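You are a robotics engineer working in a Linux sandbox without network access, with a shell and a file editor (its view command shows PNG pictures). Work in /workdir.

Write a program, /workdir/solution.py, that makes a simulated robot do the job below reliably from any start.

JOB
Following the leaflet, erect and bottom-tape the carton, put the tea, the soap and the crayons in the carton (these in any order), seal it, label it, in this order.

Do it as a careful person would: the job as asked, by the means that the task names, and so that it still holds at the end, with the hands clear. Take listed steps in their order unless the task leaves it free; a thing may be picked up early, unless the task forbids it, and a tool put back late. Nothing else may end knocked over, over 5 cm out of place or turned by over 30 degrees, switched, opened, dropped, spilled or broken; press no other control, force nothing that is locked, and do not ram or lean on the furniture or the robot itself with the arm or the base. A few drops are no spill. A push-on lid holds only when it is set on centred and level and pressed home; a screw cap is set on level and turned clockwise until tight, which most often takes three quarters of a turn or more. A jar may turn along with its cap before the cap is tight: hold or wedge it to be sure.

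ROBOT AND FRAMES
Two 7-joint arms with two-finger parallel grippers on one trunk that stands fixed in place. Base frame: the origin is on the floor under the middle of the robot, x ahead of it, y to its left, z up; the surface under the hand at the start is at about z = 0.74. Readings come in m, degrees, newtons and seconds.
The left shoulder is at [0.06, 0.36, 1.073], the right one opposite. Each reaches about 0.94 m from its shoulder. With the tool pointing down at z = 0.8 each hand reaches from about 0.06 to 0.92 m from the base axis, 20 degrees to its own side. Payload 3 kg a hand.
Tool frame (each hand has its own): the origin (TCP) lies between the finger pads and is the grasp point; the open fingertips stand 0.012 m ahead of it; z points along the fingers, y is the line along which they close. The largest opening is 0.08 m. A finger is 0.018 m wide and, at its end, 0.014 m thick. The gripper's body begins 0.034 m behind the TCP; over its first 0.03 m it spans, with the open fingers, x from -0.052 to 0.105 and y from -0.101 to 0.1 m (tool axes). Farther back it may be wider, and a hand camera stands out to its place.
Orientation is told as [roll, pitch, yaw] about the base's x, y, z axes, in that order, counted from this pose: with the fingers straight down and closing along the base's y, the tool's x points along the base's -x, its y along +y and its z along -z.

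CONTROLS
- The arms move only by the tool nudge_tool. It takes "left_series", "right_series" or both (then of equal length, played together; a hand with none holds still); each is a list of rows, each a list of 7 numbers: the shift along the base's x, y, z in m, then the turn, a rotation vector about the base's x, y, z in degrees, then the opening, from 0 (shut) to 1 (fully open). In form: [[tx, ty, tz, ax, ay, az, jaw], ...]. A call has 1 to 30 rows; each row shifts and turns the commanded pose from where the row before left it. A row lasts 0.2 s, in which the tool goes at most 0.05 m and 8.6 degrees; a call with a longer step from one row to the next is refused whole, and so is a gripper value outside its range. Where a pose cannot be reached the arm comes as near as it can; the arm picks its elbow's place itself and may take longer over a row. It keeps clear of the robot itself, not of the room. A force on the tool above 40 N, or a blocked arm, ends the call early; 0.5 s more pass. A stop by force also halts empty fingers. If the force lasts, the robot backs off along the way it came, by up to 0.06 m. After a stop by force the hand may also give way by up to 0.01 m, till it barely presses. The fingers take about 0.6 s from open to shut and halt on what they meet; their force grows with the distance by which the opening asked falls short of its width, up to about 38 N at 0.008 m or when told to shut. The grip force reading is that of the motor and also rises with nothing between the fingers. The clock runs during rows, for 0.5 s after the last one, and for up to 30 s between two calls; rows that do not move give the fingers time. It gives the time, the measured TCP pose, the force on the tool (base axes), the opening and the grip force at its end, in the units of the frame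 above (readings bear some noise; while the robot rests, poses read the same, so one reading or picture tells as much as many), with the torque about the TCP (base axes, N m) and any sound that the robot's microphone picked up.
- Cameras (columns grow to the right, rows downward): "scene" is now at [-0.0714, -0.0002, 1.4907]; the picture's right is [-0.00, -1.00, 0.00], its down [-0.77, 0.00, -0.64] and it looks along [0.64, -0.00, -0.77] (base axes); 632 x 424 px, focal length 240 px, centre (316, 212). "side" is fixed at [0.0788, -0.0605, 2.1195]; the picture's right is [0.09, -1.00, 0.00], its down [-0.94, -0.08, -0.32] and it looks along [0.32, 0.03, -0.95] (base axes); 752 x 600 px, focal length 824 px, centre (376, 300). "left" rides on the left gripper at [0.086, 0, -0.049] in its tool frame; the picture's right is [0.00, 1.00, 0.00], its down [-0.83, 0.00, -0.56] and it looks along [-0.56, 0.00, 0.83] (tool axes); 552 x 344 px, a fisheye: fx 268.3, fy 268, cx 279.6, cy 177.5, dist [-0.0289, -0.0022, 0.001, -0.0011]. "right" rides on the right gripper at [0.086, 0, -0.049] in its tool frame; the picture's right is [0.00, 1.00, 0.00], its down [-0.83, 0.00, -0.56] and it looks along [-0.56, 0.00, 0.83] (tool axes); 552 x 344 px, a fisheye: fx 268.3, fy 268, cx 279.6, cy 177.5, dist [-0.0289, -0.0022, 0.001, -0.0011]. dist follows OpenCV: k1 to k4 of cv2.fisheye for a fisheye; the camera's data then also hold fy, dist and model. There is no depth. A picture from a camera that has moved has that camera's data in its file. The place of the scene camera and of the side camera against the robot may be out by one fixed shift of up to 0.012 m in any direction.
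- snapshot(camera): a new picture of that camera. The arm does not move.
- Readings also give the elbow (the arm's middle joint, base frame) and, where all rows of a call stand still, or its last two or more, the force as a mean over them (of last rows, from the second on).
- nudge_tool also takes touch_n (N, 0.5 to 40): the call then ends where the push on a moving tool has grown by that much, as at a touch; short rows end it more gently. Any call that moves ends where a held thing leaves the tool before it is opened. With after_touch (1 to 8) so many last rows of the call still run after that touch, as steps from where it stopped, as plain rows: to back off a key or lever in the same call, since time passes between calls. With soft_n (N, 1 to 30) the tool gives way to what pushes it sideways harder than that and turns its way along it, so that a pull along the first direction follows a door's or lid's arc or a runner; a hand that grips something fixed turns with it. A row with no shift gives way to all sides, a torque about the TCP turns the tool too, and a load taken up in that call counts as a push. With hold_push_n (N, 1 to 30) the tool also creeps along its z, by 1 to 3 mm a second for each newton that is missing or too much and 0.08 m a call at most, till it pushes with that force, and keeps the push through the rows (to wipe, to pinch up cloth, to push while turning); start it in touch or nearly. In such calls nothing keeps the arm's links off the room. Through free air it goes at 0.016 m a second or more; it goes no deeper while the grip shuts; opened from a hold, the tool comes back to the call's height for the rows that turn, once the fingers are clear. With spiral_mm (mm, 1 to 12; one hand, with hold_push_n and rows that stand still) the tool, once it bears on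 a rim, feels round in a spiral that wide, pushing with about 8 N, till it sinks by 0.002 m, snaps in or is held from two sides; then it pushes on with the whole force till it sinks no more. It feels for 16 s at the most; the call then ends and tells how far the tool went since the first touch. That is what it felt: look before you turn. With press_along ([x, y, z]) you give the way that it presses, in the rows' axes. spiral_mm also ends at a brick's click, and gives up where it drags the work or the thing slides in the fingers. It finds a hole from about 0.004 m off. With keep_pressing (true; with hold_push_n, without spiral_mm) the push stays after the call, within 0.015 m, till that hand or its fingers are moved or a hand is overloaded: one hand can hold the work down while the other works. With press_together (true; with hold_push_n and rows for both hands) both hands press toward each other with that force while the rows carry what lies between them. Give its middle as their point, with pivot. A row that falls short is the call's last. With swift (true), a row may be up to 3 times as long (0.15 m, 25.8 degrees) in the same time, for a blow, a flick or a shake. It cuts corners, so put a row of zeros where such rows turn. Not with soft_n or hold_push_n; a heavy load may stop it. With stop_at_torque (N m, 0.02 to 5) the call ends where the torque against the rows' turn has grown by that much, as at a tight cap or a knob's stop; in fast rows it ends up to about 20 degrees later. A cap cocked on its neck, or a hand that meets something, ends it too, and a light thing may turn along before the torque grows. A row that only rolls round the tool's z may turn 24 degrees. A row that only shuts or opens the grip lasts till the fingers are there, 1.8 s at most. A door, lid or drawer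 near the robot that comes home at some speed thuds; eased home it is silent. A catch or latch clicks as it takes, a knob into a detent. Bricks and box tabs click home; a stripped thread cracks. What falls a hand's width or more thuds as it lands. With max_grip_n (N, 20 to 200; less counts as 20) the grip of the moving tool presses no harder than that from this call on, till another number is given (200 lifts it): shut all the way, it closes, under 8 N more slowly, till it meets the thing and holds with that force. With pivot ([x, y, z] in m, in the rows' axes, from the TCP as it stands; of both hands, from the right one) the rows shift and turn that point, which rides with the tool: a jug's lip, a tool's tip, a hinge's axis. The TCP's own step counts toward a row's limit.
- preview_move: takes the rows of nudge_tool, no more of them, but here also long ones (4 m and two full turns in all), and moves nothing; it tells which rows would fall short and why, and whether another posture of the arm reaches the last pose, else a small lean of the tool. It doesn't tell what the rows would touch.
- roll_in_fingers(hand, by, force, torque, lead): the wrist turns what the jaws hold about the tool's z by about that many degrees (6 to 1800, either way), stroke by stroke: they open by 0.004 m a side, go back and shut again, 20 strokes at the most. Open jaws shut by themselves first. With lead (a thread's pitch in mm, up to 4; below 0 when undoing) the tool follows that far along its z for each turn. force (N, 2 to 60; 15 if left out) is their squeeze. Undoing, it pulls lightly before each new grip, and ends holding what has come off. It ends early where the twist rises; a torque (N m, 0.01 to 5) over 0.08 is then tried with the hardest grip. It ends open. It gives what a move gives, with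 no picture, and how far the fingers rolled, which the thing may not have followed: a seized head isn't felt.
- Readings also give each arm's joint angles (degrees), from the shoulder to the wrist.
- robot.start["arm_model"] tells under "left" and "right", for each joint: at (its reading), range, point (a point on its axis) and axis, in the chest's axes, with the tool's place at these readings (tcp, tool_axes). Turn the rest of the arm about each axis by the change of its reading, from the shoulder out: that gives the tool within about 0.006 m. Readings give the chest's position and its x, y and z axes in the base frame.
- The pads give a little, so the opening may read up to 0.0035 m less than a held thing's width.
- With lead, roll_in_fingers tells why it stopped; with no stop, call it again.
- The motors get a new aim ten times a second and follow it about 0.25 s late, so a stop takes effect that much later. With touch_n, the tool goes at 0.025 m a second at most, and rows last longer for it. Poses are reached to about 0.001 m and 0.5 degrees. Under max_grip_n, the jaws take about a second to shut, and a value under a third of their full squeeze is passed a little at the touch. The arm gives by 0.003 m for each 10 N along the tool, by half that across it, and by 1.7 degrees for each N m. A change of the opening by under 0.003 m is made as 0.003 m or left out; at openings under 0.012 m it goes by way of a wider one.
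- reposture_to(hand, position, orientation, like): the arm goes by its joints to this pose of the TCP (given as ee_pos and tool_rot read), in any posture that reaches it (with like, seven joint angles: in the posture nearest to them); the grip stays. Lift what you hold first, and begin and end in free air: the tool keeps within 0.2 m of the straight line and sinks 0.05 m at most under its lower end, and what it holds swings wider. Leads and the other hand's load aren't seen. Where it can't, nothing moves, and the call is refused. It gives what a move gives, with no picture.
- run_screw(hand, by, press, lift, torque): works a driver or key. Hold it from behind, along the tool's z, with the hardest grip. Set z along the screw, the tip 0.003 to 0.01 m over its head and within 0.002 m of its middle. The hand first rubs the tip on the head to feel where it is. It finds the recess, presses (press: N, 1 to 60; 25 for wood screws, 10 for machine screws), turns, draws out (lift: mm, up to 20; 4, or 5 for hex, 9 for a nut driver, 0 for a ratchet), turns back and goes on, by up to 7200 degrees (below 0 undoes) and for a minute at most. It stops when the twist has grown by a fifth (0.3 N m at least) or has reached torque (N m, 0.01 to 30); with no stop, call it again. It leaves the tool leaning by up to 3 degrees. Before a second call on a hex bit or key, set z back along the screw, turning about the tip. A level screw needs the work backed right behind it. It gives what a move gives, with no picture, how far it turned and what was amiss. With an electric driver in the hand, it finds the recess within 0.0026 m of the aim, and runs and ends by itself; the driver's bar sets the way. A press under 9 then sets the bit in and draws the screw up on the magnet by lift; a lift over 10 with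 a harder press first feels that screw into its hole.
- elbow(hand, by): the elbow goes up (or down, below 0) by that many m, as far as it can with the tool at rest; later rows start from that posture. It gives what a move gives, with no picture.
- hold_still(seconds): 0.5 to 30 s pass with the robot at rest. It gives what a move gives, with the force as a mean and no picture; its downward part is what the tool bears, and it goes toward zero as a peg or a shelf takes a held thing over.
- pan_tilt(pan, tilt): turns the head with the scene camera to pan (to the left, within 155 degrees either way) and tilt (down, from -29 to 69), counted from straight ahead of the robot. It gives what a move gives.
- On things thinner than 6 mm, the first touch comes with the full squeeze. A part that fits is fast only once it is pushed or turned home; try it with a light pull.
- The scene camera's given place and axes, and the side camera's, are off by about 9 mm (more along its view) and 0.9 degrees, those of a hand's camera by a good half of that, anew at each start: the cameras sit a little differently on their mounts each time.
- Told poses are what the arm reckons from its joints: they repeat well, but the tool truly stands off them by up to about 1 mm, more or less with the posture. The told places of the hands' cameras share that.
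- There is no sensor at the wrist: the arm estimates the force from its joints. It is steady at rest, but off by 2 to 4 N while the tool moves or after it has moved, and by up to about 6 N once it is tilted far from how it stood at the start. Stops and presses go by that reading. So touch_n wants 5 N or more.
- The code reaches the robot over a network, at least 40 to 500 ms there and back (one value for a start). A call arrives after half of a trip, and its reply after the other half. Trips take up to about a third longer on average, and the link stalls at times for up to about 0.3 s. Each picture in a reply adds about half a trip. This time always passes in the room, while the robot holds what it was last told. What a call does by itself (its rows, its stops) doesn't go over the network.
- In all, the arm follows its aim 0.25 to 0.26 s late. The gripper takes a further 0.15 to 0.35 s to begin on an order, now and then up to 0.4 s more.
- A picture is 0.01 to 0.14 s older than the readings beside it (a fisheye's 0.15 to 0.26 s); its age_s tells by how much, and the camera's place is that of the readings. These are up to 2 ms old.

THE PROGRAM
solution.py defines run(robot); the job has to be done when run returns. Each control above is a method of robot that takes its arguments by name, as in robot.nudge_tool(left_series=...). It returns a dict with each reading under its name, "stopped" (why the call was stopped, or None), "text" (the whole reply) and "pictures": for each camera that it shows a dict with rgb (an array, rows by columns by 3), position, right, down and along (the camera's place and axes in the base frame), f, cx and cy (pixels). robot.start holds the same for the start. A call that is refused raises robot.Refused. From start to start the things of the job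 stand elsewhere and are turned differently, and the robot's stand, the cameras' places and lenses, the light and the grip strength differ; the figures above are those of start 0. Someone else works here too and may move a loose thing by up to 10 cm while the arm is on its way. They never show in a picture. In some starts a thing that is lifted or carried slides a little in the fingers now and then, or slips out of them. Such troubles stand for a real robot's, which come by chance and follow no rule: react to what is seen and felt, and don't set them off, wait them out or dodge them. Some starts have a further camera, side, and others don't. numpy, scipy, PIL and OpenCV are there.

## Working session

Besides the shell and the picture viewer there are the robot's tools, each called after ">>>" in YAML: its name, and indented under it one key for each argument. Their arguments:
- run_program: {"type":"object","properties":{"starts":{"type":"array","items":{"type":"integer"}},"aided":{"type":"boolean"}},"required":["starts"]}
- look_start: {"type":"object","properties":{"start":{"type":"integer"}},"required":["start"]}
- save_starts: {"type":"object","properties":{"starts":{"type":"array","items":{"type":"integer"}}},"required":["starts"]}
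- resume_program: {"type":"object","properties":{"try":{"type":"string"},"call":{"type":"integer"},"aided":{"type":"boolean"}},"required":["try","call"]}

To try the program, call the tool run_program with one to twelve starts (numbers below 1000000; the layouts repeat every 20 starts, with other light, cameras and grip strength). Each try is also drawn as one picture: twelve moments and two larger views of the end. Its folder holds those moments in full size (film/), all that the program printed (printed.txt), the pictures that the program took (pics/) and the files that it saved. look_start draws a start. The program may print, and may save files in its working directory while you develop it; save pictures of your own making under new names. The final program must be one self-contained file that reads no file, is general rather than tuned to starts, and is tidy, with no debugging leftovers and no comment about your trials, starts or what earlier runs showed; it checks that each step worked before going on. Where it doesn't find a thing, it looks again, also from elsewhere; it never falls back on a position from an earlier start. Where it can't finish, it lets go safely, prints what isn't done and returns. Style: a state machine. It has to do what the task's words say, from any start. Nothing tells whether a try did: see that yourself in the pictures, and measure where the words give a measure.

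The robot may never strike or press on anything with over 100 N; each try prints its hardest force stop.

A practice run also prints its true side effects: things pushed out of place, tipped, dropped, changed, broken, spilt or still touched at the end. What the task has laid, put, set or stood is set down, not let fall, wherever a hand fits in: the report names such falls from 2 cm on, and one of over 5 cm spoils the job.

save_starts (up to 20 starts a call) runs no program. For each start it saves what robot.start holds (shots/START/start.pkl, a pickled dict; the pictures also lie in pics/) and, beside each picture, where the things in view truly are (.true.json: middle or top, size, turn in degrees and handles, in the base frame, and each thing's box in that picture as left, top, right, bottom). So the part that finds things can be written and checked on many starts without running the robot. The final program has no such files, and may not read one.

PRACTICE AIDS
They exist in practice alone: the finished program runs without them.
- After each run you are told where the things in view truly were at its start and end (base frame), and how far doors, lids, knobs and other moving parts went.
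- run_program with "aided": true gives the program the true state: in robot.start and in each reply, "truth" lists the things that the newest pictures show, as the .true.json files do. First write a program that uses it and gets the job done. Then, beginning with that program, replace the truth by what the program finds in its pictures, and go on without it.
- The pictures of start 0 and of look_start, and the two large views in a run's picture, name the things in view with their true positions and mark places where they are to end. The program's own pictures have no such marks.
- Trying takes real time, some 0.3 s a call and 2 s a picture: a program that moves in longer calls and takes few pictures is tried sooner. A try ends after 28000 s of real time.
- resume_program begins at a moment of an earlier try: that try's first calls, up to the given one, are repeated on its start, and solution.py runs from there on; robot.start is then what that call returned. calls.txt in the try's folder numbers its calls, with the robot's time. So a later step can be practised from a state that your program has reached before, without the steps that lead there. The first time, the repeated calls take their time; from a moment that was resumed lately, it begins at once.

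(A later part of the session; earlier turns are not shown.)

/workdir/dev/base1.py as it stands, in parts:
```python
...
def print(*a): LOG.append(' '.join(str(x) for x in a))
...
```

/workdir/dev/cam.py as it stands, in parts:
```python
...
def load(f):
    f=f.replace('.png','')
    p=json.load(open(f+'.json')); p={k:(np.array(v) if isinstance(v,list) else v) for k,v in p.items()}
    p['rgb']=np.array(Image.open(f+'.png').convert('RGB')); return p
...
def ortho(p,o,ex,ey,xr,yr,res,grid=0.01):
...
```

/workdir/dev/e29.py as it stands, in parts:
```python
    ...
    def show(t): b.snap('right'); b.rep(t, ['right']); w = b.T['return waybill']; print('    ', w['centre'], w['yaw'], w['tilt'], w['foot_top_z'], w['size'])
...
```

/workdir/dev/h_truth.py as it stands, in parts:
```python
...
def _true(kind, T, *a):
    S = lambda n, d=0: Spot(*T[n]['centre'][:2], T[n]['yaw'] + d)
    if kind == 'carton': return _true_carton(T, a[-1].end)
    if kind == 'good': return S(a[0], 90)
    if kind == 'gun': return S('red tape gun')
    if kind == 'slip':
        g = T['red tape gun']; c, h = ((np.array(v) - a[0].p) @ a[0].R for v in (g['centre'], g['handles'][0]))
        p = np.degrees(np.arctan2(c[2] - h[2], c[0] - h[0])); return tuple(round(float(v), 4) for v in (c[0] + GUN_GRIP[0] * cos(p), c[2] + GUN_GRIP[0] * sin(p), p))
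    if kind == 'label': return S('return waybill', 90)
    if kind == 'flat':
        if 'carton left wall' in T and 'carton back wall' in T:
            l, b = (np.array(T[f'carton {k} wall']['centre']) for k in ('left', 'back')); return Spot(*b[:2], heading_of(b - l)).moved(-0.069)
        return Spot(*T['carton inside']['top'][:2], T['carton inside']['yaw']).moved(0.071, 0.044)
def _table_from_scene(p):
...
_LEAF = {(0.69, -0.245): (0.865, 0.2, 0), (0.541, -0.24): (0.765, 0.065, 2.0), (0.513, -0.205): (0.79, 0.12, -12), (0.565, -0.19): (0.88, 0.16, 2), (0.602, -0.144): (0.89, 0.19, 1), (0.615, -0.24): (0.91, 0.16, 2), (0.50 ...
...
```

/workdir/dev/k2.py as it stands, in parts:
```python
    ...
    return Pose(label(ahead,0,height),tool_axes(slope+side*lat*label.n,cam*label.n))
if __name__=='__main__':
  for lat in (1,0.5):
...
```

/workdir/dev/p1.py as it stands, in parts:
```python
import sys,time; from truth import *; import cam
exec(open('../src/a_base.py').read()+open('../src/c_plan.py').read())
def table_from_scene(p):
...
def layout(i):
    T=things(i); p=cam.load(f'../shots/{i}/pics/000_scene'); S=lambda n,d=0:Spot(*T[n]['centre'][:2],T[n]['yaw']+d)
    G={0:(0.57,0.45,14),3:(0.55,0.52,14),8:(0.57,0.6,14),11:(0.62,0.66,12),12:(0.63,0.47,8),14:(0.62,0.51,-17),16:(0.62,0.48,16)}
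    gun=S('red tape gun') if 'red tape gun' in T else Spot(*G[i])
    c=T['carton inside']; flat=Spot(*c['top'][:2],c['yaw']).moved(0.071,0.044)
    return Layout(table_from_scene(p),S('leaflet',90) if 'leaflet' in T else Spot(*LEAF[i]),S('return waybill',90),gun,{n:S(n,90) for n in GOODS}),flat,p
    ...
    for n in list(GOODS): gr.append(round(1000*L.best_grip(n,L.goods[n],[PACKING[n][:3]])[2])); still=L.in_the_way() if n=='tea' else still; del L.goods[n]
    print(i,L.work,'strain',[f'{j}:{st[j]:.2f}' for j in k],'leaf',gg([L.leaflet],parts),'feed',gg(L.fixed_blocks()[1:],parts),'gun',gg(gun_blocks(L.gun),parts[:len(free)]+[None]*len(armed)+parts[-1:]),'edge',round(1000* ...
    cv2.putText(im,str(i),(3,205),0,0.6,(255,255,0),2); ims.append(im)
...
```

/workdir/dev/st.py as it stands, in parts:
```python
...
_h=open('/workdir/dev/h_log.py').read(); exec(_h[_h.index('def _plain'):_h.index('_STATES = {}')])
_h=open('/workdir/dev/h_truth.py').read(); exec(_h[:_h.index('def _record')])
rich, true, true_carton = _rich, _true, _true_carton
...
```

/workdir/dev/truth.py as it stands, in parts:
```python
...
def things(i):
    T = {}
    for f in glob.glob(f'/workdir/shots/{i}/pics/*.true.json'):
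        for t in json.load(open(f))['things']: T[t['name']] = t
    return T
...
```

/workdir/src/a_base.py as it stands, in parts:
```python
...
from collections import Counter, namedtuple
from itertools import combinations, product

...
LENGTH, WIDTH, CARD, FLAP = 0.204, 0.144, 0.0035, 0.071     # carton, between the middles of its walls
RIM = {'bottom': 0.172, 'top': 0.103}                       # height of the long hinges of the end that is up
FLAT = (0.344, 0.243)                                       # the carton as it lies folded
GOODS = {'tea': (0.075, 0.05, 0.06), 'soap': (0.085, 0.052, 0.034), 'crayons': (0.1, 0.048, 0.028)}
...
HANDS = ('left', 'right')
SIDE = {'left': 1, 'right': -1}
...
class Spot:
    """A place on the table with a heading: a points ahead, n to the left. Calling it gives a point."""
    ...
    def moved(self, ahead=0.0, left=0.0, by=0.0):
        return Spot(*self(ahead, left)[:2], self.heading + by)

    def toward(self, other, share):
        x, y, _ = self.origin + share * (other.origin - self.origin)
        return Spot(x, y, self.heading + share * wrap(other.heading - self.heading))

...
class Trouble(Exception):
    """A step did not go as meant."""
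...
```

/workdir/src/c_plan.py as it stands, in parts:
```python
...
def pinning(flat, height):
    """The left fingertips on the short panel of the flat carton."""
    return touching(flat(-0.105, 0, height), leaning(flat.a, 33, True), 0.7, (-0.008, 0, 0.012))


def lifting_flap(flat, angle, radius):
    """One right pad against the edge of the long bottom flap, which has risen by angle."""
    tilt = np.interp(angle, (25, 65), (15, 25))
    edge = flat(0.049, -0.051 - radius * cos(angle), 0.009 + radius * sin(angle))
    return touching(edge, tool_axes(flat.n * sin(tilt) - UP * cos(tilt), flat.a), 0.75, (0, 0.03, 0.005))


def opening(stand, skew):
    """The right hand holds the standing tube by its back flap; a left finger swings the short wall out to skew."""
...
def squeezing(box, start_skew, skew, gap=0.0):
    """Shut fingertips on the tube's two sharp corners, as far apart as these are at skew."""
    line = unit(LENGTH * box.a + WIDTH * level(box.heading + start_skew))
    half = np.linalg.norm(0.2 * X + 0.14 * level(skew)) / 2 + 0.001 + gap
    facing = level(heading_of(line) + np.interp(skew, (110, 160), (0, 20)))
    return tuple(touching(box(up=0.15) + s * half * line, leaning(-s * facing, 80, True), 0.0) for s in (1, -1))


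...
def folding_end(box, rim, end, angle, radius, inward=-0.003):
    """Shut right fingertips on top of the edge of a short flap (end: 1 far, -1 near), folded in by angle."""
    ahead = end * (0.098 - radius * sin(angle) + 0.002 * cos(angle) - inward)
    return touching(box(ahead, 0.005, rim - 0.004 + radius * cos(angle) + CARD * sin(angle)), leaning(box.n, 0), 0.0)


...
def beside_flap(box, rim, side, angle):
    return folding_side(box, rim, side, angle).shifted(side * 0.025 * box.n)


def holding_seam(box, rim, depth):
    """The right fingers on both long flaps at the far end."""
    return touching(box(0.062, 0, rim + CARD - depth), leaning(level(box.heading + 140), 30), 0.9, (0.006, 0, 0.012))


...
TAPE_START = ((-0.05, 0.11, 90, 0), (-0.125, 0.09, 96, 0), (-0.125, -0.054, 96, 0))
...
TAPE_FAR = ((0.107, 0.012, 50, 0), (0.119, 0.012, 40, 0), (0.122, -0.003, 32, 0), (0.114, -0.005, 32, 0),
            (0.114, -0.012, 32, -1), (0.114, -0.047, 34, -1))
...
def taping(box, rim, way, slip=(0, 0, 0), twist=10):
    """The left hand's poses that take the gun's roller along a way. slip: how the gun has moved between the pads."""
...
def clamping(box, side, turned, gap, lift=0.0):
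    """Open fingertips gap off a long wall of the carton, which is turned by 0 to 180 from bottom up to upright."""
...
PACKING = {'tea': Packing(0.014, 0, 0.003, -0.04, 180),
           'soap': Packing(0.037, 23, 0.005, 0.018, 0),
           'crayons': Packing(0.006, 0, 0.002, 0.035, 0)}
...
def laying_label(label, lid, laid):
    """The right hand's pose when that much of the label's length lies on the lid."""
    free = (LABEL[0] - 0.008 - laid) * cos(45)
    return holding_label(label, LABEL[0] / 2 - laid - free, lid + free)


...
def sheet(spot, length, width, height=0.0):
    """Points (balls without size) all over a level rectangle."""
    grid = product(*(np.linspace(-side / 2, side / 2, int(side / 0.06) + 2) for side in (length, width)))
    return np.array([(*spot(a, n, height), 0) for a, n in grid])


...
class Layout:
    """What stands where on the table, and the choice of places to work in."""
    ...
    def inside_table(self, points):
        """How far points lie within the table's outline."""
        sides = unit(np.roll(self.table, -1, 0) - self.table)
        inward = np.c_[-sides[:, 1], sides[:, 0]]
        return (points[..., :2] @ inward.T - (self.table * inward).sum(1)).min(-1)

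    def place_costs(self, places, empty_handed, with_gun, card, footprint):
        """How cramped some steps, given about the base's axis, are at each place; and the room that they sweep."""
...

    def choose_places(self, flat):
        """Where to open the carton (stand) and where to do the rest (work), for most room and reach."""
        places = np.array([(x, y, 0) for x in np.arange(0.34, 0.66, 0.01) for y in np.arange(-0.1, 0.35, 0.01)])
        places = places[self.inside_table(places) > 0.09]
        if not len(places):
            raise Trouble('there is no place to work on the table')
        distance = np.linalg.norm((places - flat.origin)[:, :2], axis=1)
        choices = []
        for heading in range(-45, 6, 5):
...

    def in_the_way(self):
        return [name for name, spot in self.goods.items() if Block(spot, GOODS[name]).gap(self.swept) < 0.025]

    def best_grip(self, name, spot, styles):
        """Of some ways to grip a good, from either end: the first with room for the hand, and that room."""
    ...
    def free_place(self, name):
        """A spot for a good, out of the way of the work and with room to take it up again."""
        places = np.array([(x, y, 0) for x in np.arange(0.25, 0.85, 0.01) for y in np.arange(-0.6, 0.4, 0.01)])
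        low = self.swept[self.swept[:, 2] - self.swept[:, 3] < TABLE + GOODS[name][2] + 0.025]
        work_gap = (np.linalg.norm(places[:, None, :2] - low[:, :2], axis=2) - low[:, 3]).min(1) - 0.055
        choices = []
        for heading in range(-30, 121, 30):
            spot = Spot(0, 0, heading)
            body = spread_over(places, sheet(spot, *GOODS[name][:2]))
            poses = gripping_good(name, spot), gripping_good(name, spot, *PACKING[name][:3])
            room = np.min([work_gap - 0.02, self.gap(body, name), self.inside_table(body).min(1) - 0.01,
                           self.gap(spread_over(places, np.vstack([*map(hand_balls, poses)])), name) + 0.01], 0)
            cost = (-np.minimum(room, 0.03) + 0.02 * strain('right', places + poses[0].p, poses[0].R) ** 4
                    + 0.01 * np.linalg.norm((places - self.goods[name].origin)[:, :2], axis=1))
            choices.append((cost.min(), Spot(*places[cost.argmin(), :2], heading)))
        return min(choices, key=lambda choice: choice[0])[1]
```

```bash
cd /workdir; Q=1 bash L 062_start0 | grep -v "see " | sed -E 's/ F[-0-9,]+ w[-0-9.]+//g' | cut -c1-120 | awk 'NR%1==0' | head -230
```

```text
/workdir/runs/062_start0
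== survey @0
1 pictures_from+3 t3 L q10,-23,-17,141,-5,59,-48 R q11,-20,4,139,3,58,-31 
4 pictures_from+3 t7 L q4,-47,-6,166,9,46,-4 R q12,-38,18,161,21,38,15 
7 pictures_from+3 t11 L q5,-3,-29,125,36,84,4 R q8,-11,-9,135,45,69,17 
10 pictures_from+3 t15 L q10,27,-18,71,14,116,-10 R q12,28,-2,68,17,112,9 
13 pictures_from+3 t19 L q8,-15,-27,116,-1,95,-18 R q9,-20,-6,123,9,91,0 
== make_room @15
16 pictures_from+3 t27 R q23,-1,-3,139,-21,43,-74 
18 take_good+1 t30 R q21,16,-1,141,1,22,-91 
20 take_good+5 t32 R q22,24,-2,139,3,15,-93 
21 take_good+6 t35 R q22,24,-2,139,3,15,-93 
22 put_aside+9 t38 R q7,49,-9,88,10,42,-97 
23 put_aside+10 t40 R q7,50,-9,87,10,42,-97 
24 put_aside+11 t41 R q7,50,-9,88,10,42,-97 
25 put_aside+12 t43 R q7,40,-10,90,8,50,-95 
== lay_out @25
26 pictures_from+3 t48 L q24,-40,-7,162,-3,53,-28 R q34,-12,13,140,4,47,-4 
29 lay_out+10 t52 R q15,-21,-11,124,7,90,2 
30 lay_out+11 t56 L q26,21,3,143,-5,15,9 
31 lay_out+12 t58 L q26,24,3,142,-5,12,9 
32 lay_out+13 t62 L q44,37,0,115,0,26,30 
33 lay_out+14 t64 L q44,31,0,117,0,31,31 
== lay_out @33
34 pictures_from+3 t68 L q41,-16,-1,144,0,47,-9 R q27,-29,-2,155,0,49,-24 
== stand_up @36
37 stand_up+3 t76 L q30,18,1,131,66,32,56 R q20,1,16,157,-47,14,0 
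38 stand_up+3 t77 L q28,29,4,127,74,28,45 R q24,17,8,148,-80,12,29 
39 stand_up+4 t79 L q27,32,5,126,76,27,43 R q25,21,7,146,-87,11,35 
40 stand_up+5 t84 R q24,17,6,143,-93,16,37 
41 stand_up+8 t85 R q26,17,7,144,-97,19,44 
42 stand_up+9 t86 R q26,17,7,144,-97,19,44 
43 stand_up+13 t89 L q0,15,-3,144,83,80,20 
44 stand_up+14 t92 R q6,15,19,111,7,78,-65 
45 stand_up+15 t94 R q6,17,19,112,7,77,-64 
46 stand_up+16 t96 L q7,16,4,142,96,73,20 
47 stand_up+17 t100 L q9,19,7,138,100,70,22 R q4,17,15,113,22,65,-38 
48 stand_up+18 hold_ t103 L q9,19,7,138,100,70,22 R q4,17,15,113,22,65,-38 
49 stand_up+19 t106 L q7,16,5,143,97,72,20 R q4,17,17,112,13,72,-56 
50 stand_up+20 t108 R q4,17,17,112,14,72,-56 
51 stand_up+21 t109 L q1,15,0,145,86,78,19 R q4,12,18,108,13,81,-54 
== square @51
52 pictures_from+3 t116 L q9,-37,18,146,27,59,-27 R q4,-37,15,146,19,65,-47 
53 pictures_from+3 t117 L q10,-33,25,141,21,59,-31 R q4,-44,15,150,20,64,-46 
56 square+5 t125 L q4,-1,0,143,85,81,38 R q-8,-3,-7,145,73,89,36 
57 square+5 t126 L q4,20,0,139,88,80,20 R q-8,19,-5,141,75,86,18 
58 square+6 t131 L q13,20,9,139,113,68,17 R q0,21,2,138,81,81,21 
59 square+7 hold_ t134 L q13,20,9,139,113,68,17 R q0,21,2,138,81,81,21 
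60 square+8 t137 L q7,20,3,138,93,76,21 R q-5,18,-2,142,81,83,18 
== square @60
61 pictures_from+3 t144 L q9,-37,19,146,28,59,-27 R q2,-44,12,151,26,65,-38 
62 pictures_from+3 t146 L q11,-34,25,142,21,59,-30 R q5,-45,14,151,19,65,-46 
== place_tube @64
65 place_tube+6 t150 R q-13,-21,13,123,15,92,-4 
66 place_tube+7 t155 L q-57,-12,104,130,16,47,87 
67 place_tube+8 t156 L q-57,-13,104,130,17,47,87 
68 place_tube+10 t159 L q-73,-12,114,127,14,47,31 
69 place_tube+11 t161 L q-73,-12,114,128,15,47,31 
70 pictures_from+3 t164 L q-80,49,133,141,-37,67,17 R q4,-49,14,152,20,67,-47 
== place_tube @72
== spread @72
73 spread+8 t168 L q-45,44,88,132,-47,40,-18 R q17,-10,10,147,32,38,-87 
74 spread+9 t172 L q-43,37,84,132,-47,54,-18 R q9,-7,14,149,3,37,-68 
75 spread+10 hold_ t173 L q-43,37,84,132,-47,54,-18 R q9,-7,14,149,3,37,-68 
76 spread+11 t175 L q-52,45,90,136,-47,40,-20 R q16,-12,7,149,32,39,-91 
77 pictures_from+3 t178 L q-82,47,135,142,-35,66,16 R q4,-50,15,154,21,67,-47 
== fold_ends @79
80 fold_ends+9 t183 L q-111,54,117,114,-31,107,15 R q12,-19,34,146,14,50,-54 
81 fold_ends+10 t190 R q6,-2,34,141,2,41,-51 
82 fold_ends+10 t192 R q6,1,33,141,-1,37,-49 
83 fold_ends+11 t194 R q6,4,33,142,-4,34,-47 
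84 fold_ends+12 t196 R q8,-10,33,142,7,45,-54 
85 pictures_from+3 t200 L q-83,50,136,143,-36,67,16 R q3,-50,17,153,22,68,-46 
== fold_ends @87
88 fold_ends+9 t205 L q-111,54,117,114,-31,107,15 R q4,11,29,115,-7,54,-54 
89 fold_ends+10 t211 R q5,7,30,130,-5,43,-51 
90 fold_ends+10 t214 R q6,9,30,132,-7,39,-49 
91 fold_ends+11 t215 R q6,12,29,132,-9,37,-48 
92 fold_ends+12 t218 R q5,6,29,125,-4,48,-53 
93 pictures_from+3 t222 L q-84,50,135,143,-36,67,15 R q3,-49,17,152,23,67,-47 
== fold_ends @95
== fold_sides @95
96 fold_sides+4 t230 L q-82,72,95,158,14,13,83 R q5,-13,26,135,7,56,-64 
97 fold_sides+4 t232 L q-76,76,79,156,11,9,71 R q5,-7,27,140,4,46,-62 
98 fold_sides+5 t234 R q5,2,27,143,-2,33,-57 
99 fold_sides+10 t241 L q-43,64,80,145,19,-8,82 
100 fold_sides+10 t242 L q-43,65,79,145,19,-9,81 
101 fold_sides+8 t249 R q-11,-20,6,145,61,78,16 
102 fold_sides+8 t252 R q-11,7,3,146,74,80,26 
103 fold_sides+10 t258 R q2,4,17,145,89,55,34 
104 fold_sides+10 t260 R q2,5,17,145,89,55,33 
105 fold_sides+11 hold_ t268 L q-43,65,79,145,19,-9,81 R q2,5,17,145,89,56,33 
106 fold_sides+12 t271 L q-57,68,86,151,18,-3,79 R q-2,0,11,148,84,68,35 
107 pictures_from+3 t278 L q-85,49,136,144,-35,66,15 R q5,-50,16,153,21,67,-45 
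== take_gun @109
110 pictures_from+3 t282 L q-90,36,88,131,-39,67,25 
112 take_gun+5 t290 L q-91,70,80,140,-84,68,-131 
114 take_gun+9 t293 L q-85,73,71,135,-91,65,-130 
115 take_gun+10 t295 L q-85,73,71,135,-91,65,-130 
116 take_gun+12 t298 L q-103,84,72,130,-52,57,-170 
117 take_gun+13 t304 L q-90,78,119,164,47,13,-116 
== tape @117
119 pictures_from+3 t308 R q19,1,8,92,29,94,-105 
121 tape+9 t311 R q17,10,8,117,27,67,-128 
122 tape+10 t313 R q17,15,8,119,28,61,-131 
123 tape+10 t314 R q17,16,8,119,29,60,-131 
124 tape+10 t316 R q17,16,8,119,28,60,-131 
125 tape+10 t317 R q17,16,8,119,28,60,-131 
126 roll+1 t321 L q-64,26,113,159,133,50,-181 
127 roll+1 t325 L q-71,35,123,156,131,38,-185 heard: rip, rip 
128 roll+1 t328 L q-72,37,126,155,132,34,-184 
129 tape+16 t329 L q-72,37,125,155,132,34,-184 
130 tape+16 t330 L q-71,36,124,155,132,36,-184 
131 tape+16 t331 L q-71,36,124,156,132,36,-184 
132 tape+16 t332 L q-71,35,124,156,132,37,-185 
133 tape+16 t333 L q-71,35,124,156,132,37,-185 
134 roll+1 t336 L q-71,30,120,154,127,42,-191 heard: rip 
135 tape+20 t339 R q8,-17,5,154,32,43,-99 
136 roll+1 t346 L q-41,32,77,123,93,44,-119 heard: rip, rip, rip, rip 
137 roll+1 t349 L q-29,40,65,110,82,44,-99 heard: rip, rip 
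138 tape+23 t350 R q18,-20,17,156,38,36,-84 
139 tape+24 t352 R q20,-12,17,157,44,28,-90 
140 tape+24 t354 R q21,-11,17,157,45,27,-91 
141 tape+24 t355 R q21,-11,17,157,45,27,-91 
142 tape+24 t356 R q21,-11,17,157,45,27,-91 
143 roll+1 t362 L q-18,53,53,94,74,48,-64 heard: rip 
144 roll+1 t364 L q-17,54,52,94,74,48,-66 heard: rip 
145 roll+1 t368 L q-27,44,62,110,82,44,-100 heard: snap 
146 roll+1 t371 L q-41,28,78,115,88,45,-119 
147 tape+28 t373 R q19,-20,16,156,38,36,-84 
== return_gun @147
148 return_gun+2 t380 L q-106,47,85,137,0,53,-192 
149 return_gun+2 t383 L q-59,22,49,142,-37,27,-155 
150 return_gun+3 t386 L q-48,30,34,140,-52,19,-144 
151 return_gun+4 t388 L q-48,30,34,140,-53,19,-144 
152 return_gun+5 t389 L q-48,29,35,141,-51,21,-144 
153 pictures_from+3 t395 L q-42,-83,51,139,66,103,-62 R q4,-52,16,154,22,68,-46 
== turn_over @155
156 turn_over+7 t401 L q-74,-57,104,144,124,92,-135 R q28,11,-18,148,87,57,-155 
157 turn_over+8 t403 L q-73,-57,105,143,125,89,-133 R q30,12,-17,147,89,56,-154 
158 turn_over+9 t410 L q-101,-36,122,142,123,109,-54 R q17,18,-18,143,89,96,-65 
159 turn_over+9 t416 L q-102,-38,130,137,119,80,29 R q25,23,-17,142,92,69,17 
160 turn_over+10 t417 L q-103,-39,131,136,120,80,28 R q24,24,-16,141,93,70,16 
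161 turn_over+11 t419 L q-105,-38,130,138,117,83,26 R q22,24,-18,142,90,71,16 
162 pictures_from+3 t426 L q-111,41,146,154,-17,47,10 R q26,-44,-7,159,9,53,-24 
163 pictures_from+3 t428 L q-101,34,144,150,-23,48,4 R q28,-44,-5,162,3,51,-33 
== spread @165
166 spread+8 t432 L q-19,21,59,136,-5,20,-49 R q52,0,-23,147,39,27,-95 
167 spread+9 t435 L q-3,22,39,134,-28,30,-31 R q48,9,-23,149,11,21,-74 
168 spread+10 hold_ t440 L q-3,22,39,134,-28,30,-31 R q48,9,-23,149,11,21,-74 
169 spread+11 t442 L q-20,16,56,139,-6,23,-50 R q47,0,-23,151,27,26,-90 
170 pictures_from+3 t445 L q-16,-48,53,147,49,62,-49 R q30,-45,-7,162,1,52,-31 
== pack @172
173 pictures_from+3 t451 R q9,7,-11,126,11,58,28 
175 take_good+1 t453 R q10,15,-10,135,5,29,34 
177 take_good+5 t455 R q10,23,-9,134,9,23,31 
178 take_good+6 t457 R q11,23,-10,134,9,23,31 
179 pack+12 t461 L q-52,-15,26,116,9,96,-30 
180 pack+12 repos t463 L q0,-15,-20,116,0,94,-20 R q10,23,-10,134,9,23,31 
181 pack+15 t470 R q40,-10,-5,141,-1,48,-121 
182 pack+15 t472 R q46,11,-7,145,3,23,-143 
183 pack+16 t474 R q45,16,-5,144,5,19,-145 
184 pack+17 t477 R q45,15,-6,144,5,19,-144 
185 pack+18 t479 R q45,-9,-6,141,-1,48,-140 
186 pictures_from+3 t484 L q29,-28,13,151,12,45,-22 R q18,-45,4,162,12,53,-40 
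== pack @188
189 pictures_from+3 t489 R q5,33,-6,88,-12,58,-83 
191 take_good+1 t492 R q-16,47,10,85,19,53,-111 
193 take_good+5 t494 R q-16,52,10,83,19,49,-113 
194 take_good+6 t496 R q-16,52,10,83,19,49,-113 
195 pack+12 t499 L q0,-14,-20,116,0,95,-20 
196 pack+15 t505 R q16,17,16,136,-10,27,41 
197 pack+16 t507 R q19,21,14,135,-13,23,44 
198 pack+17 t509 R q18,21,14,135,-13,24,44 
199 pack+18 t511 R q15,-2,19,132,0,49,34 
200 pictures_from+3 t515 L q28,-28,14,151,13,45,-22 R q24,-45,-1,162,7,52,-36 
== pack @202
203 pictures_from+3 t519 R q18,-23,-14,162,-31,40,-80 
205 take_good+1 t521 R q32,3,-25,164,8,12,-111 
207 take_good+5 t523 R q18,16,-6,160,31,4,-128 
208 take_good+6 t525 R q19,16,-7,160,30,4,-127 
209 pack+12 t529 L q-1,-14,-19,116,0,95,-20 
210 pack+15 t534 R q32,18,0,132,0,28,34 
211 pack+16 t536 R q34,22,-1,132,0,24,33 
212 pack+17 t539 R q34,22,-1,132,0,25,32 
213 pack+18 t541 R q34,0,0,129,0,50,33 
214 pictures_from+3 t545 L q28,-28,14,151,13,46,-22 R q37,-46,-14,162,-5,52,-26 
== pack @216
== fold_ends @216
217 fold_ends+9 t550 L q-1,-14,-18,116,0,95,-20 R q52,-9,-8,151,-2,37,-43 
218 fold_ends+10 t557 R q49,6,-10,143,2,30,-53 
219 fold_ends+10 t559 R q48,11,-9,142,4,26,-55 
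220 fold_ends+11 t561 R q51,14,-11,142,7,23,-57 
221 fold_ends+12 t563 R q52,0,-12,146,0,33,-49 
222 pictures_from+3 t567 L q27,-28,15,151,14,46,-22 R q37,-46,-13,162,-5,52,-26 
== fold_ends @224
225 fold_ends+9 t572 L q-1,-14,-18,116,1,94,-20 R q48,16,-19,119,8,45,-66 
226 fold_ends+10 t579 R q50,14,-16,132,7,33,-61 
227 fold_ends+10 t582 R q50,16,-15,133,9,30,-62 
228 fold_ends+11 t584 R q49,19,-14,133,10,28,-64 
229 fold_ends+12 t586 R q48,13,-16,128,6,39,-62 
230 pictures_from+3 t590 L q27,-28,15,150,14,45,-22 R q38,-46,-15,162,-6,52,-26 
== fold_ends @232
== fold_sides @232
233 fold_sides+4 t598 L q21,2,-7,147,92,65,32 R q50,-7,-19,139,-3,47,-56 
234 fold_sides+4 t599 L q20,20,-6,142,99,68,18 R q50,1,-19,142,1,35,-60 
235 fold_sides+5 t602 R q52,13,-19,143,11,24,-67 
236 fold_sides+10 t609 L q33,22,2,131,110,48,27 
237 fold_sides+10 t610 L q33,23,2,130,110,48,27 
238 fold_sides+8 t616 R q34,-27,-34,146,43,62,24 
239 fold_sides+8 t620 R q32,27,-40,140,84,88,16 
240 fold_sides+10 t627 R q49,18,-32,142,98,66,25 
241 fold_sides+10 t628 R q48,19,-31,142,98,67,25 
242 fold_sides+11 hold_ t637 L q33,23,2,130,110,48,27 R q48,19,-31,142,98,67,25 
243 fold_sides+12 t638 L q27,15,0,138,106,57,27 R q43,13,-35,145,90,74,25 
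244 pictures_from+3 t645 L q28,-30,11,151,15,46,-20 R q38,-46,-16,161,-4,52,-22 
245 pictures_from+3 t646 L q29,-27,13,150,12,45,-22 R q38,-46,-15,162,-7,52,-25 
== take_gun @247
248 pictures_from+3 t651 L q0,2,-6,134,0,56,-4 
250 take_gun+5 t658 L q-2,11,-1,147,1,20,-184 
252 take_gun+9 t661 L q-2,23,-1,143,3,13,-186 
253 take_gun+10 t662 L q-2,23,-1,143,3,13,-186 
254 take_gun+12 t665 L q-83,45,57,133,2,41,-208 
255 take_gun+13 t671 L q-91,66,123,158,68,21,-132 
== tape @255
257 pictures_from+3 t676 R q65,5,-42,88,33,98,-110 
259 tape+9 t679 R q61,24,-40,115,44,70,-144 
260 tape+10 t681 R q59,30,-37,115,49,67,-149 
261 tape+10 t682 R q59,31,-37,114,50,66,-149 
262 tape+10 t684 R q60,32,-38,114,50,67,-149 
```

```bash
cd /workdir/dev; cat truth.py; cat > p3.py <<'EOF'
import sys,time; from st import *; from truth import things, start; import cam
_h=open('h_truth.py').read(); exec([l for l in _h.splitlines() if l.startswith('_LEAF')][0]); import st
def layout(i):
    T=things(i); p=cam.load(f'../shots/{i}/pics/000_scene'); S=lambda n,d=0:Spot(*T[n]['centre'][:2],T[n]['yaw']+d)
    G={0:(0.57,0.45,14),3:(0.55,0.52,14),8:(0.57,0.6,14),11:(0.62,0.66,12),12:(0.63,0.47,8),14:(0.62,0.51,-17),16:(0.62,0.48,16)}
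    gun=S('red tape gun') if 'red tape gun' in T else Spot(*G[i])
    c=T['carton inside']; flat=Spot(*c['top'][:2],c['yaw']).moved(0.071,0.044)
    return Layout(st._table_from_scene(p),S('leaflet',90) if 'leaflet' in T else Spot(*_LEAF[tuple(T['return waybill']['centre'][:2])]),S('return waybill',90),gun,{n:S(n,90) for n in GOODS}),flat,p
if __name__=='__main__':
  ims=[]
  for i in [int(a) for a in sys.argv[1:]] or range(20):
    L,flat,p=layout(i); t=time.time(); L.choose_places(flat); t=time.time()-t
    res=0.004; im=cam.ortho(p,[0,0,0.74],[0,-1,0],[1,0,0],(-0.75,0.55),(0.2,1.05),res,0).copy(); px=lambda q:(int((0.75-q[1])/res),int((1.05-q[0])/res))
    poly=lambda P,c:cv2.polylines(im,[np.array([px(q) for q in P])],True,c,1); rect=lambda s,l,w,c:poly([s(a*l/2,n*w/2) for a,n in((1,1),(1,-1),(-1,-1),(-1,1))],c)
    poly(L.table,(0,255,0)); rect(L.work,0.207,0.147,(0,0,255)); rect(L.stand,0.243,0.344,(0,160,255)); rect(L.leaflet.spot,0.193,0.42,(255,0,0)); mv=L.in_the_way(); gr=[]; rooms=[]
    for n in mv:
        s=L.free_place(n)
        if isinstance(s,tuple): rooms.append(round(s[1]*1000)); s=s[0]
        L.goods[n]=s; rect(s,*GOODS[n][:2],(255,0,255))
    still=L.in_the_way()
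    for n in list(GOODS): gr.append(round(1000*L.best_grip(n,L.goods[n],[PACKING[n][:3]])[2])); del L.goods[n]
    print(i,L.work,'stand',L.stand.origin[:2].round(2),[n[0] for n in mv],rooms,still,gr,getattr(L,'dbg',''),f'{t:.1f}s')
    cv2.putText(im,str(i),(3,205),0,0.6,(255,255,0),2); ims.append(im)
  cam.show(ims,5)
EOF
python3 p3.py
```

```text
import json, glob, pickle, numpy as np
def things(i):
    T = {}
    for f in glob.glob(f'/workdir/shots/{i}/pics/*.true.json'):
        for t in json.load(open(f))['things']: T[t['name']] = t
    return T
def start(i): return pickle.load(open(f'/workdir/shots/{i}/start.pkl', 'rb'))
0 (0.460, -0.070) heading 0.0 stand [ 0.48 -0.06] ['s'] [] [] [46, 70, 156]  2.2s
1 (0.390, -0.060) heading 0.0 stand [0.43 0.05] ['t', 's'] [] [] [45, 88, 102]  3.2s
2 (0.440, 0.190) heading -15.0 stand [0.47 0.17] ['t', 's'] [] [] [33, 82, 48]  2.7s
3 (0.460, 0.060) heading -20.0 stand [0.47 0.08] ['t', 's'] [] [] [24, 73, 42]  2.5s
4 (0.490, 0.100) heading -15.0 stand [0.5  0.14] ['t', 's'] [] [] [33, 81, 25]  1.9s
5 (0.500, 0.030) heading 5.0 stand [0.52 0.06] ['t'] [] [] [28, 51, 44]  1.8s
6 (0.380, 0.120) heading -35.0 stand [0.39 0.15] ['t'] [] [] [46, 28, 108]  3.7s
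7 (0.450, -0.040) heading 0.0 stand [ 0.47 -0.03] ['t', 's'] [] [] [34, 23, 63]  2.2s
8 (0.450, 0.180) heading -15.0 stand [0.46 0.23] ['s', 'c'] [] [] [58, 73, 29]  2.1s
9 (0.450, -0.040) heading 0.0 stand [ 0.45 -0.04] ['t', 's', 'c'] [] [] [22, 109, 43]  2.9s
10 (0.530, 0.040) heading 5.0 stand [0.55 0.04] ['t', 's'] [] [] [34, 11, 98]  1.4s
11 (0.430, -0.080) heading 0.0 stand [0.47 0.2 ] ['t', 's'] [] [] [34, 50, -12]  2.3s
12 (0.520, -0.000) heading 0.0 stand [0.55 0.03] ['t', 's', 'c'] [] [] [47, 165, 22]  1.6s
13 (0.500, -0.040) heading 0.0 stand [0.51 0.15] ['t', 's', 'c'] [] [] [34, 15, 7]  1.8s
14 (0.450, -0.050) heading -5.0 stand [0.47 0.03] ['t', 's', 'c'] [] [] [23, 16, 72]  2.2s
15 (0.410, -0.100) heading 0.0 stand [0.43 0.07] ['t', 's', 'c'] [] [] [34, 85, 38]  2.9s
16 (0.520, 0.040) heading 5.0 stand [0.53 0.05] ['t', 's', 'c'] [] [] [44, 17, 90]  1.8s
17 (0.350, -0.070) heading 0.0 stand [0.38 0.07] ['t', 's', 'c'] [] [] [29, 37, 29]  3.3s
18 (0.450, -0.020) heading 5.0 stand [ 0.47 -0.  ] ['t', 's'] [] [] [45, 56, 42]  2.7s
19 (0.400, 0.090) heading -45.0 stand [0.42 0.16] ['t', 's'] [] [] [34, 20, 12]  3.0s
```

View /tmp/a.png

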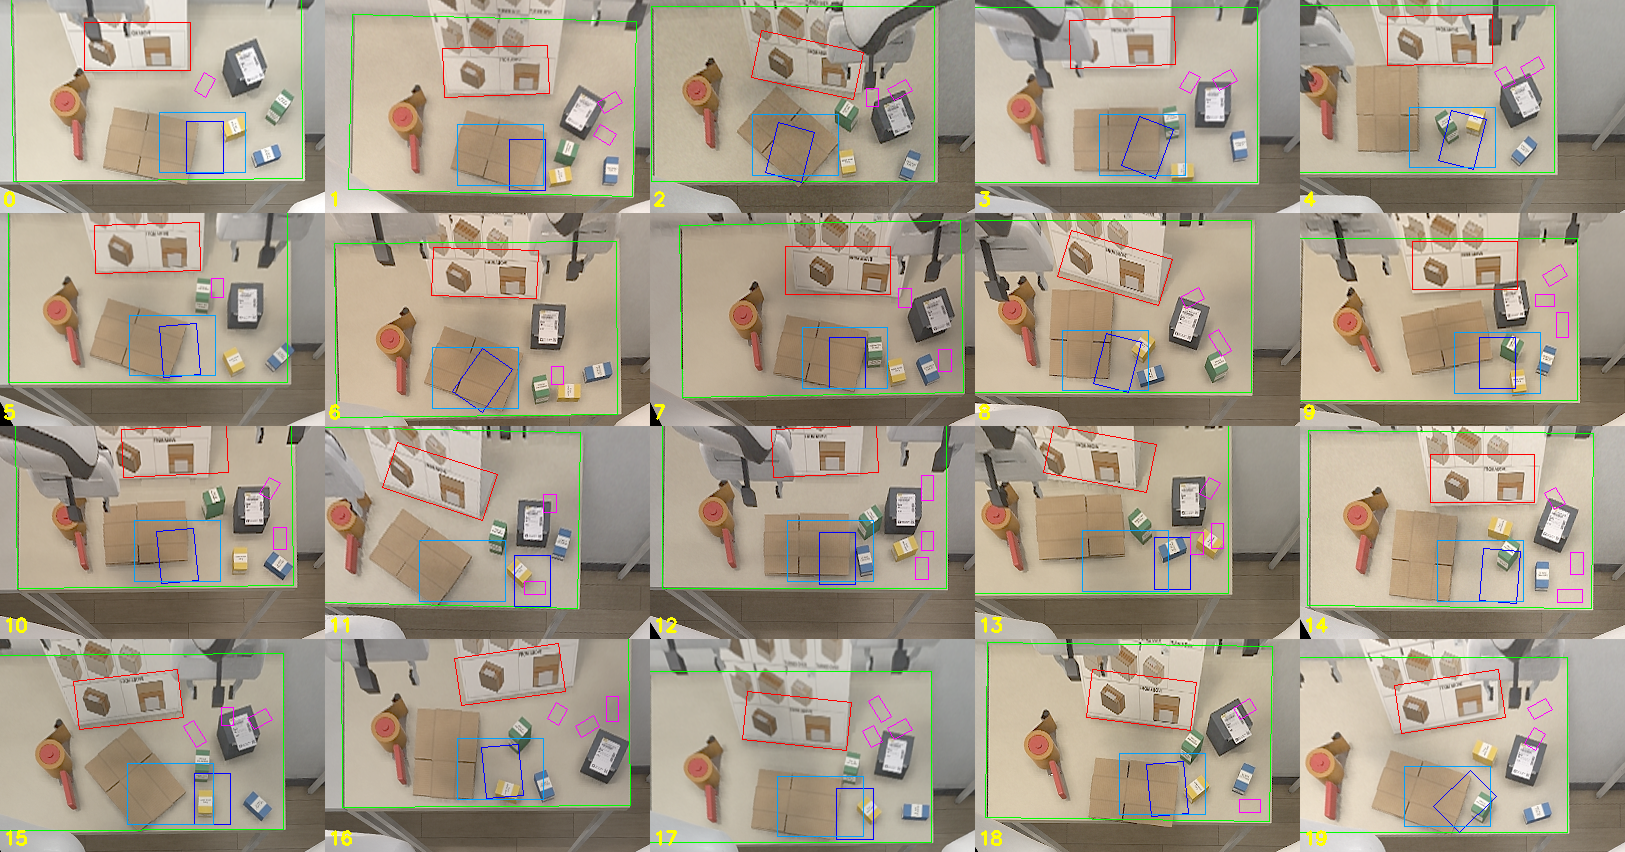

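```bash
cd /workdir; python3 - <<'EOF'
s=open('src/c_plan.py').read()
a=s.index('    def choose_places(self, flat):'); b=s.index('    def in_the_way(self):')
s=s[:a]+'''    def work_costs(self, places, heading):
        box = Spot(0, 0, heading)
        poses = [(h, clamping(box, s, turned, 0.02)) for h, s in SIDE.items() for turned in (0, 30, 150, 180)]
        poses += [(h, beside_flap(box, RIM['top'], s, -80)) for h, s in SIDE.items()]
        poses += [('right', folding_end(box, RIM['bottom'], 1, 0, FLAP)), ('right', laying_label(box.moved(0, 0.035, 180), RIM['top'], 0.02))]
        with_gun = [('left', pose) for rim in RIM.values() for pose in taping(box, rim, TAPE_START[1:] + TAPE_FAR[2::3])]
        with_gun.append(('right', holding_seam(box, RIM['top'], 0)))
        return self.place_costs(places, poses, with_gun, sheet(box, 0.21, 0.27, 0.075), sheet(box, LENGTH, WIDTH))

    def stand_costs(self, places, flat):
        stand = Spot(0, 0, 0)
        lying, tube = stand.moved(by=-90), stand.moved(by=72)
        pairs = [(pinning(lying, 0.01), lifting_flap(lying, 0, 0.08)), opening(stand, 0), opening(stand, 90),
                 squeezing(tube, 36, 36, 0.03), squeezing(tube, 36, 130)]
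        card = np.vstack([sheet(Spot(0, 0, flat.heading).toward(lying, share), *FLAT) for share in np.linspace(0, 1, 13)])
        return self.place_costs(places, [item for pair in pairs for item in zip(HANDS, pair)], [], card, sheet(stand, 0.24, 0.1))

    def choose_places(self, flat):
        """Where to open the carton (stand) and where to do the rest (work): with most room and reach, and leaving room for the goods."""
        places = np.array([(x, y, 0) for x in np.arange(0.34, 0.66, 0.01) for y in np.arange(-0.1, 0.35, 0.01)])
        places = places[self.inside_table(places) > 0.09]
        if not len(places):
            raise Trouble('there is no place to work on the table')
        distance = np.linalg.norm((places - flat.origin)[:, :2], axis=1)
        headings = np.arange(-45, 6, 5)
        work_costs, work_swept = zip(*[self.work_costs(places, heading) for heading in headings])
        work_costs = np.array(work_costs) + 0.3 * distance + 0.002 * abs(headings)[:, None]
        stand_costs, stand_swept = self.stand_costs(places, flat)
        for _ in range(8):
            turned, work = np.unravel_index(work_costs.argmin(), work_costs.shape)
            work = places[work]
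            stand = places[np.argmin(stand_costs + 0.2 * distance + 0.4 * np.linalg.norm(places - work, axis=1))]
            self.work, self.stand = Spot(*work[:2], headings[turned]), Spot(*stand[:2], 0)
            slide = [sheet(flat.toward(Spot(*stand[:2], flat.heading), share), *FLAT) for share in (0, 0.5)]
            self.swept = np.vstack([work_swept[turned] + (*work, 0), stand_swept + (*stand, 0)] + slide)
            self.dbg = round(work_costs.min(), 2)
            if self.room_for_goods():
                return
            work_costs[:, places[:, 1] < work[1] + 0.03] = np.inf
        raise Trouble('there is no room for the goods beside the work')

    def room_for_goods(self):
        trial = copy(self)
        trial.goods = dict(self.goods)
        for name in self.in_the_way():
            trial.goods[name], room = trial.free_place(name)
            if room < 0.012:
                return False
        return True

'''+s[b:]
s=s.replace('''            choices.append((cost.min(), Spot(*places[cost.argmin(), :2], heading)))
        return min(choices, key=lambda choice: choice[0])[1]
''','''            choices.append((cost.min(), Spot(*places[cost.argmin(), :2], heading), room[cost.argmin()]))
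        return min(choices, key=lambda choice: choice[0])[1:]
''').replace('''"""A spot for a good, out of the way of the work and with room to take it up again."""''','''"""A spot for a good, out of the way of the work and with room to take it up again; and that room."""''')
open('src/c_plan.py','w').write(s)
s=open('src/a_base.py').read()
s=s.replace("from itertools import","from copy import copy\nfrom itertools import")
open('src/a_base.py','w').write(s)
EOF
cd dev; python3 p3.py
```

```text
0 (0.460, -0.070) heading 0.0 stand [ 0.48 -0.06] ['s'] [32] [] [46, 70, 156] 0.07 2.4s
1 (0.390, -0.060) heading 0.0 stand [0.43 0.05] ['t', 's'] [31, 34] [] [45, 88, 102] 0.18 4.0s
2 (0.440, 0.190) heading -15.0 stand [0.47 0.17] ['t', 's'] [31, 33] [] [33, 82, 48] 1.43 3.4s
3 (0.460, 0.060) heading -20.0 stand [0.47 0.08] ['t', 's'] [30, 30] [] [24, 73, 42] 0.28 3.5s
4 (0.490, 0.100) heading -15.0 stand [0.5  0.14] ['t', 's'] [32, 30] [] [33, 81, 25] 0.66 3.0s
5 (0.500, 0.030) heading 5.0 stand [0.52 0.06] ['t'] [34] [] [28, 51, 44] 0.23 3.0s
6 (0.380, 0.120) heading -35.0 stand [0.39 0.15] ['t'] [32] [] [46, 28, 108] 0.15 4.2s
7 (0.450, -0.040) heading 0.0 stand [ 0.47 -0.03] ['t', 's'] [32, 33] [] [34, 23, 63] 0.07 4.0s
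8 (0.450, 0.180) heading -15.0 stand [0.46 0.23] ['s', 'c'] [31, 32] [] [58, 73, 29] 1.1 4.2s
9 (0.450, -0.040) heading 0.0 stand [ 0.45 -0.04] ['t', 's', 'c'] [32, 30, 17] [] [22, 109, 43] 0.09 5.3s
10 (0.530, 0.040) heading 5.0 stand [0.55 0.04] ['t', 's'] [30, 16] [] [34, 11, 98] 0.29 3.8s
11 (0.430, -0.080) heading 0.0 stand [0.47 0.2 ] ['t', 's'] [33, 34] [] [34, 50, -12] 0.47 4.0s
12 (0.520, -0.000) heading 0.0 stand [0.55 0.03] ['t', 's', 'c'] [31, 28, 32] [] [47, 165, 22] 0.23 4.5s
13 (0.510, 0.110) heading -5.0 stand [0.51 0.15] ['t', 'c'] [25, 23] [] [34, 28, 91] 0.67 12.2s
14 (0.450, -0.050) heading -5.0 stand [0.47 0.03] ['t', 's', 'c'] [33, 20, 16] [] [23, 16, 72] 0.13 5.2s
15 (0.410, -0.100) heading 0.0 stand [0.43 0.07] ['t', 's', 'c'] [34, 31, 28] [] [34, 85, 38] 0.11 5.2s
16 (0.520, 0.040) heading 5.0 stand [0.53 0.05] ['t', 's', 'c'] [33, 34, 33] [] [44, 17, 90] 0.28 4.9s
17 (0.350, -0.070) heading 0.0 stand [0.38 0.07] ['t', 's', 'c'] [34, 31, 32] [] [29, 37, 29] 0.33 5.9s
18 (0.450, -0.020) heading 5.0 stand [ 0.47 -0.  ] ['t', 's'] [31, 22] [] [45, 56, 42] 0.15 3.9s
19 (0.400, 0.090) heading -45.0 stand [0.42 0.16] ['t', 's'] [33, 31] [] [34, 20, 12] 0.69 4.6s
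```

```bash
cd /workdir; python3 - <<'EOF'
s=open('src/c_plan.py').read()
s=s.replace('''            self.swept = np.vstack([work_swept[turned]''','''            slide += [sheet(self.stand.moved(by=50).toward(self.work, share), 0.24, 0.18) for share in (0, 0.5, 1)]
            self.swept = np.vstack([work_swept[turned]''')
s=s.replace("work_costs = np.array(work_costs) + 0.3 * distance","work_costs = np.array(work_costs) + 2 * distance ** 2")
open('src/c_plan.py','w').write(s)
EOF
cd dev; python3 p3.py
```

```text
0 (0.460, -0.040) heading 0.0 stand [ 0.48 -0.03] ['s'] [33] [] [46, 90, 156] 0.08 2.9s
1 (0.390, -0.060) heading 0.0 stand [0.43 0.05] ['t', 's'] [31, 34] [] [45, 88, 102] 0.17 4.2s
2 (0.440, 0.190) heading -15.0 stand [0.47 0.17] ['t', 's'] [31, 33] [] [33, 82, 48] 1.42 3.8s
3 (0.460, 0.060) heading -20.0 stand [0.47 0.08] ['t', 's'] [30, 30] [] [24, 73, 42] 0.27 3.9s
4 (0.490, 0.100) heading -15.0 stand [0.5  0.14] ['t', 's'] [32, 30] [] [33, 81, 25] 0.77 3.4s
5 (0.510, 0.040) heading 5.0 stand [0.52 0.06] ['t'] [34] [] [28, 51, 44] 0.23 2.3s
6 (0.380, 0.120) heading -35.0 stand [0.39 0.15] ['t'] [32] [] [46, 28, 108] 0.14 3.6s
7 (0.450, -0.040) heading 0.0 stand [ 0.47 -0.03] ['t', 's'] [32, 33] [] [34, 23, 63] 0.06 3.7s
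8 (0.450, 0.180) heading -15.0 stand [0.46 0.23] ['s', 'c'] [31, 32] [] [58, 73, 29] 1.12 4.0s
9 (0.460, -0.030) heading 0.0 stand [ 0.45 -0.03] ['t', 's', 'c'] [31, 30, 16] [] [40, 84, 111] 0.13 6.0s
10 (0.530, 0.040) heading 5.0 stand [0.55 0.04] ['t', 's'] [30, 16] [] [34, 11, 98] 0.29 3.5s
11 (0.430, -0.050) heading 0.0 stand [0.47 0.2 ] ['t', 's'] [32, 19] [] [32, 22, -12] 0.72 4.1s
12 (0.520, 0.010) heading 0.0 stand [0.55 0.03] ['t', 'c'] [31, 29] [] [23, -1, 60] 0.23 3.4s
13 (0.510, 0.110) heading -5.0 stand [0.51 0.15] ['t', 'c'] [25, 23] [] [34, 28, 91] 0.71 8.9s
14 (0.450, -0.030) heading 0.0 stand [0.47 0.03] ['t', 's', 'c'] [33, 20, 26] [] [23, 17, 59] 0.21 5.3s
15 (0.410, -0.050) heading 0.0 stand [0.43 0.07] ['t', 's', 'c'] [30, 31, 30] [] [23, 85, 32] 0.17 5.7s
16 (0.520, 0.040) heading 5.0 stand [0.53 0.05] ['t', 's', 'c'] [33, 34, 33] [] [44, 17, 90] 0.34 5.0s
17 (0.350, -0.070) heading 0.0 stand [0.38 0.07] ['t', 's', 'c'] [34, 31, 32] [] [29, 37, 29] 0.37 6.1s
18 (0.450, -0.020) heading 5.0 stand [ 0.47 -0.  ] ['t', 's'] [31, 22] [] [45, 56, 42] 0.14 4.1s
19 (0.400, 0.090) heading -45.0 stand [0.42 0.16] ['t', 's'] [33, 31] [] [34, 20, 12] 0.69 4.7s
```

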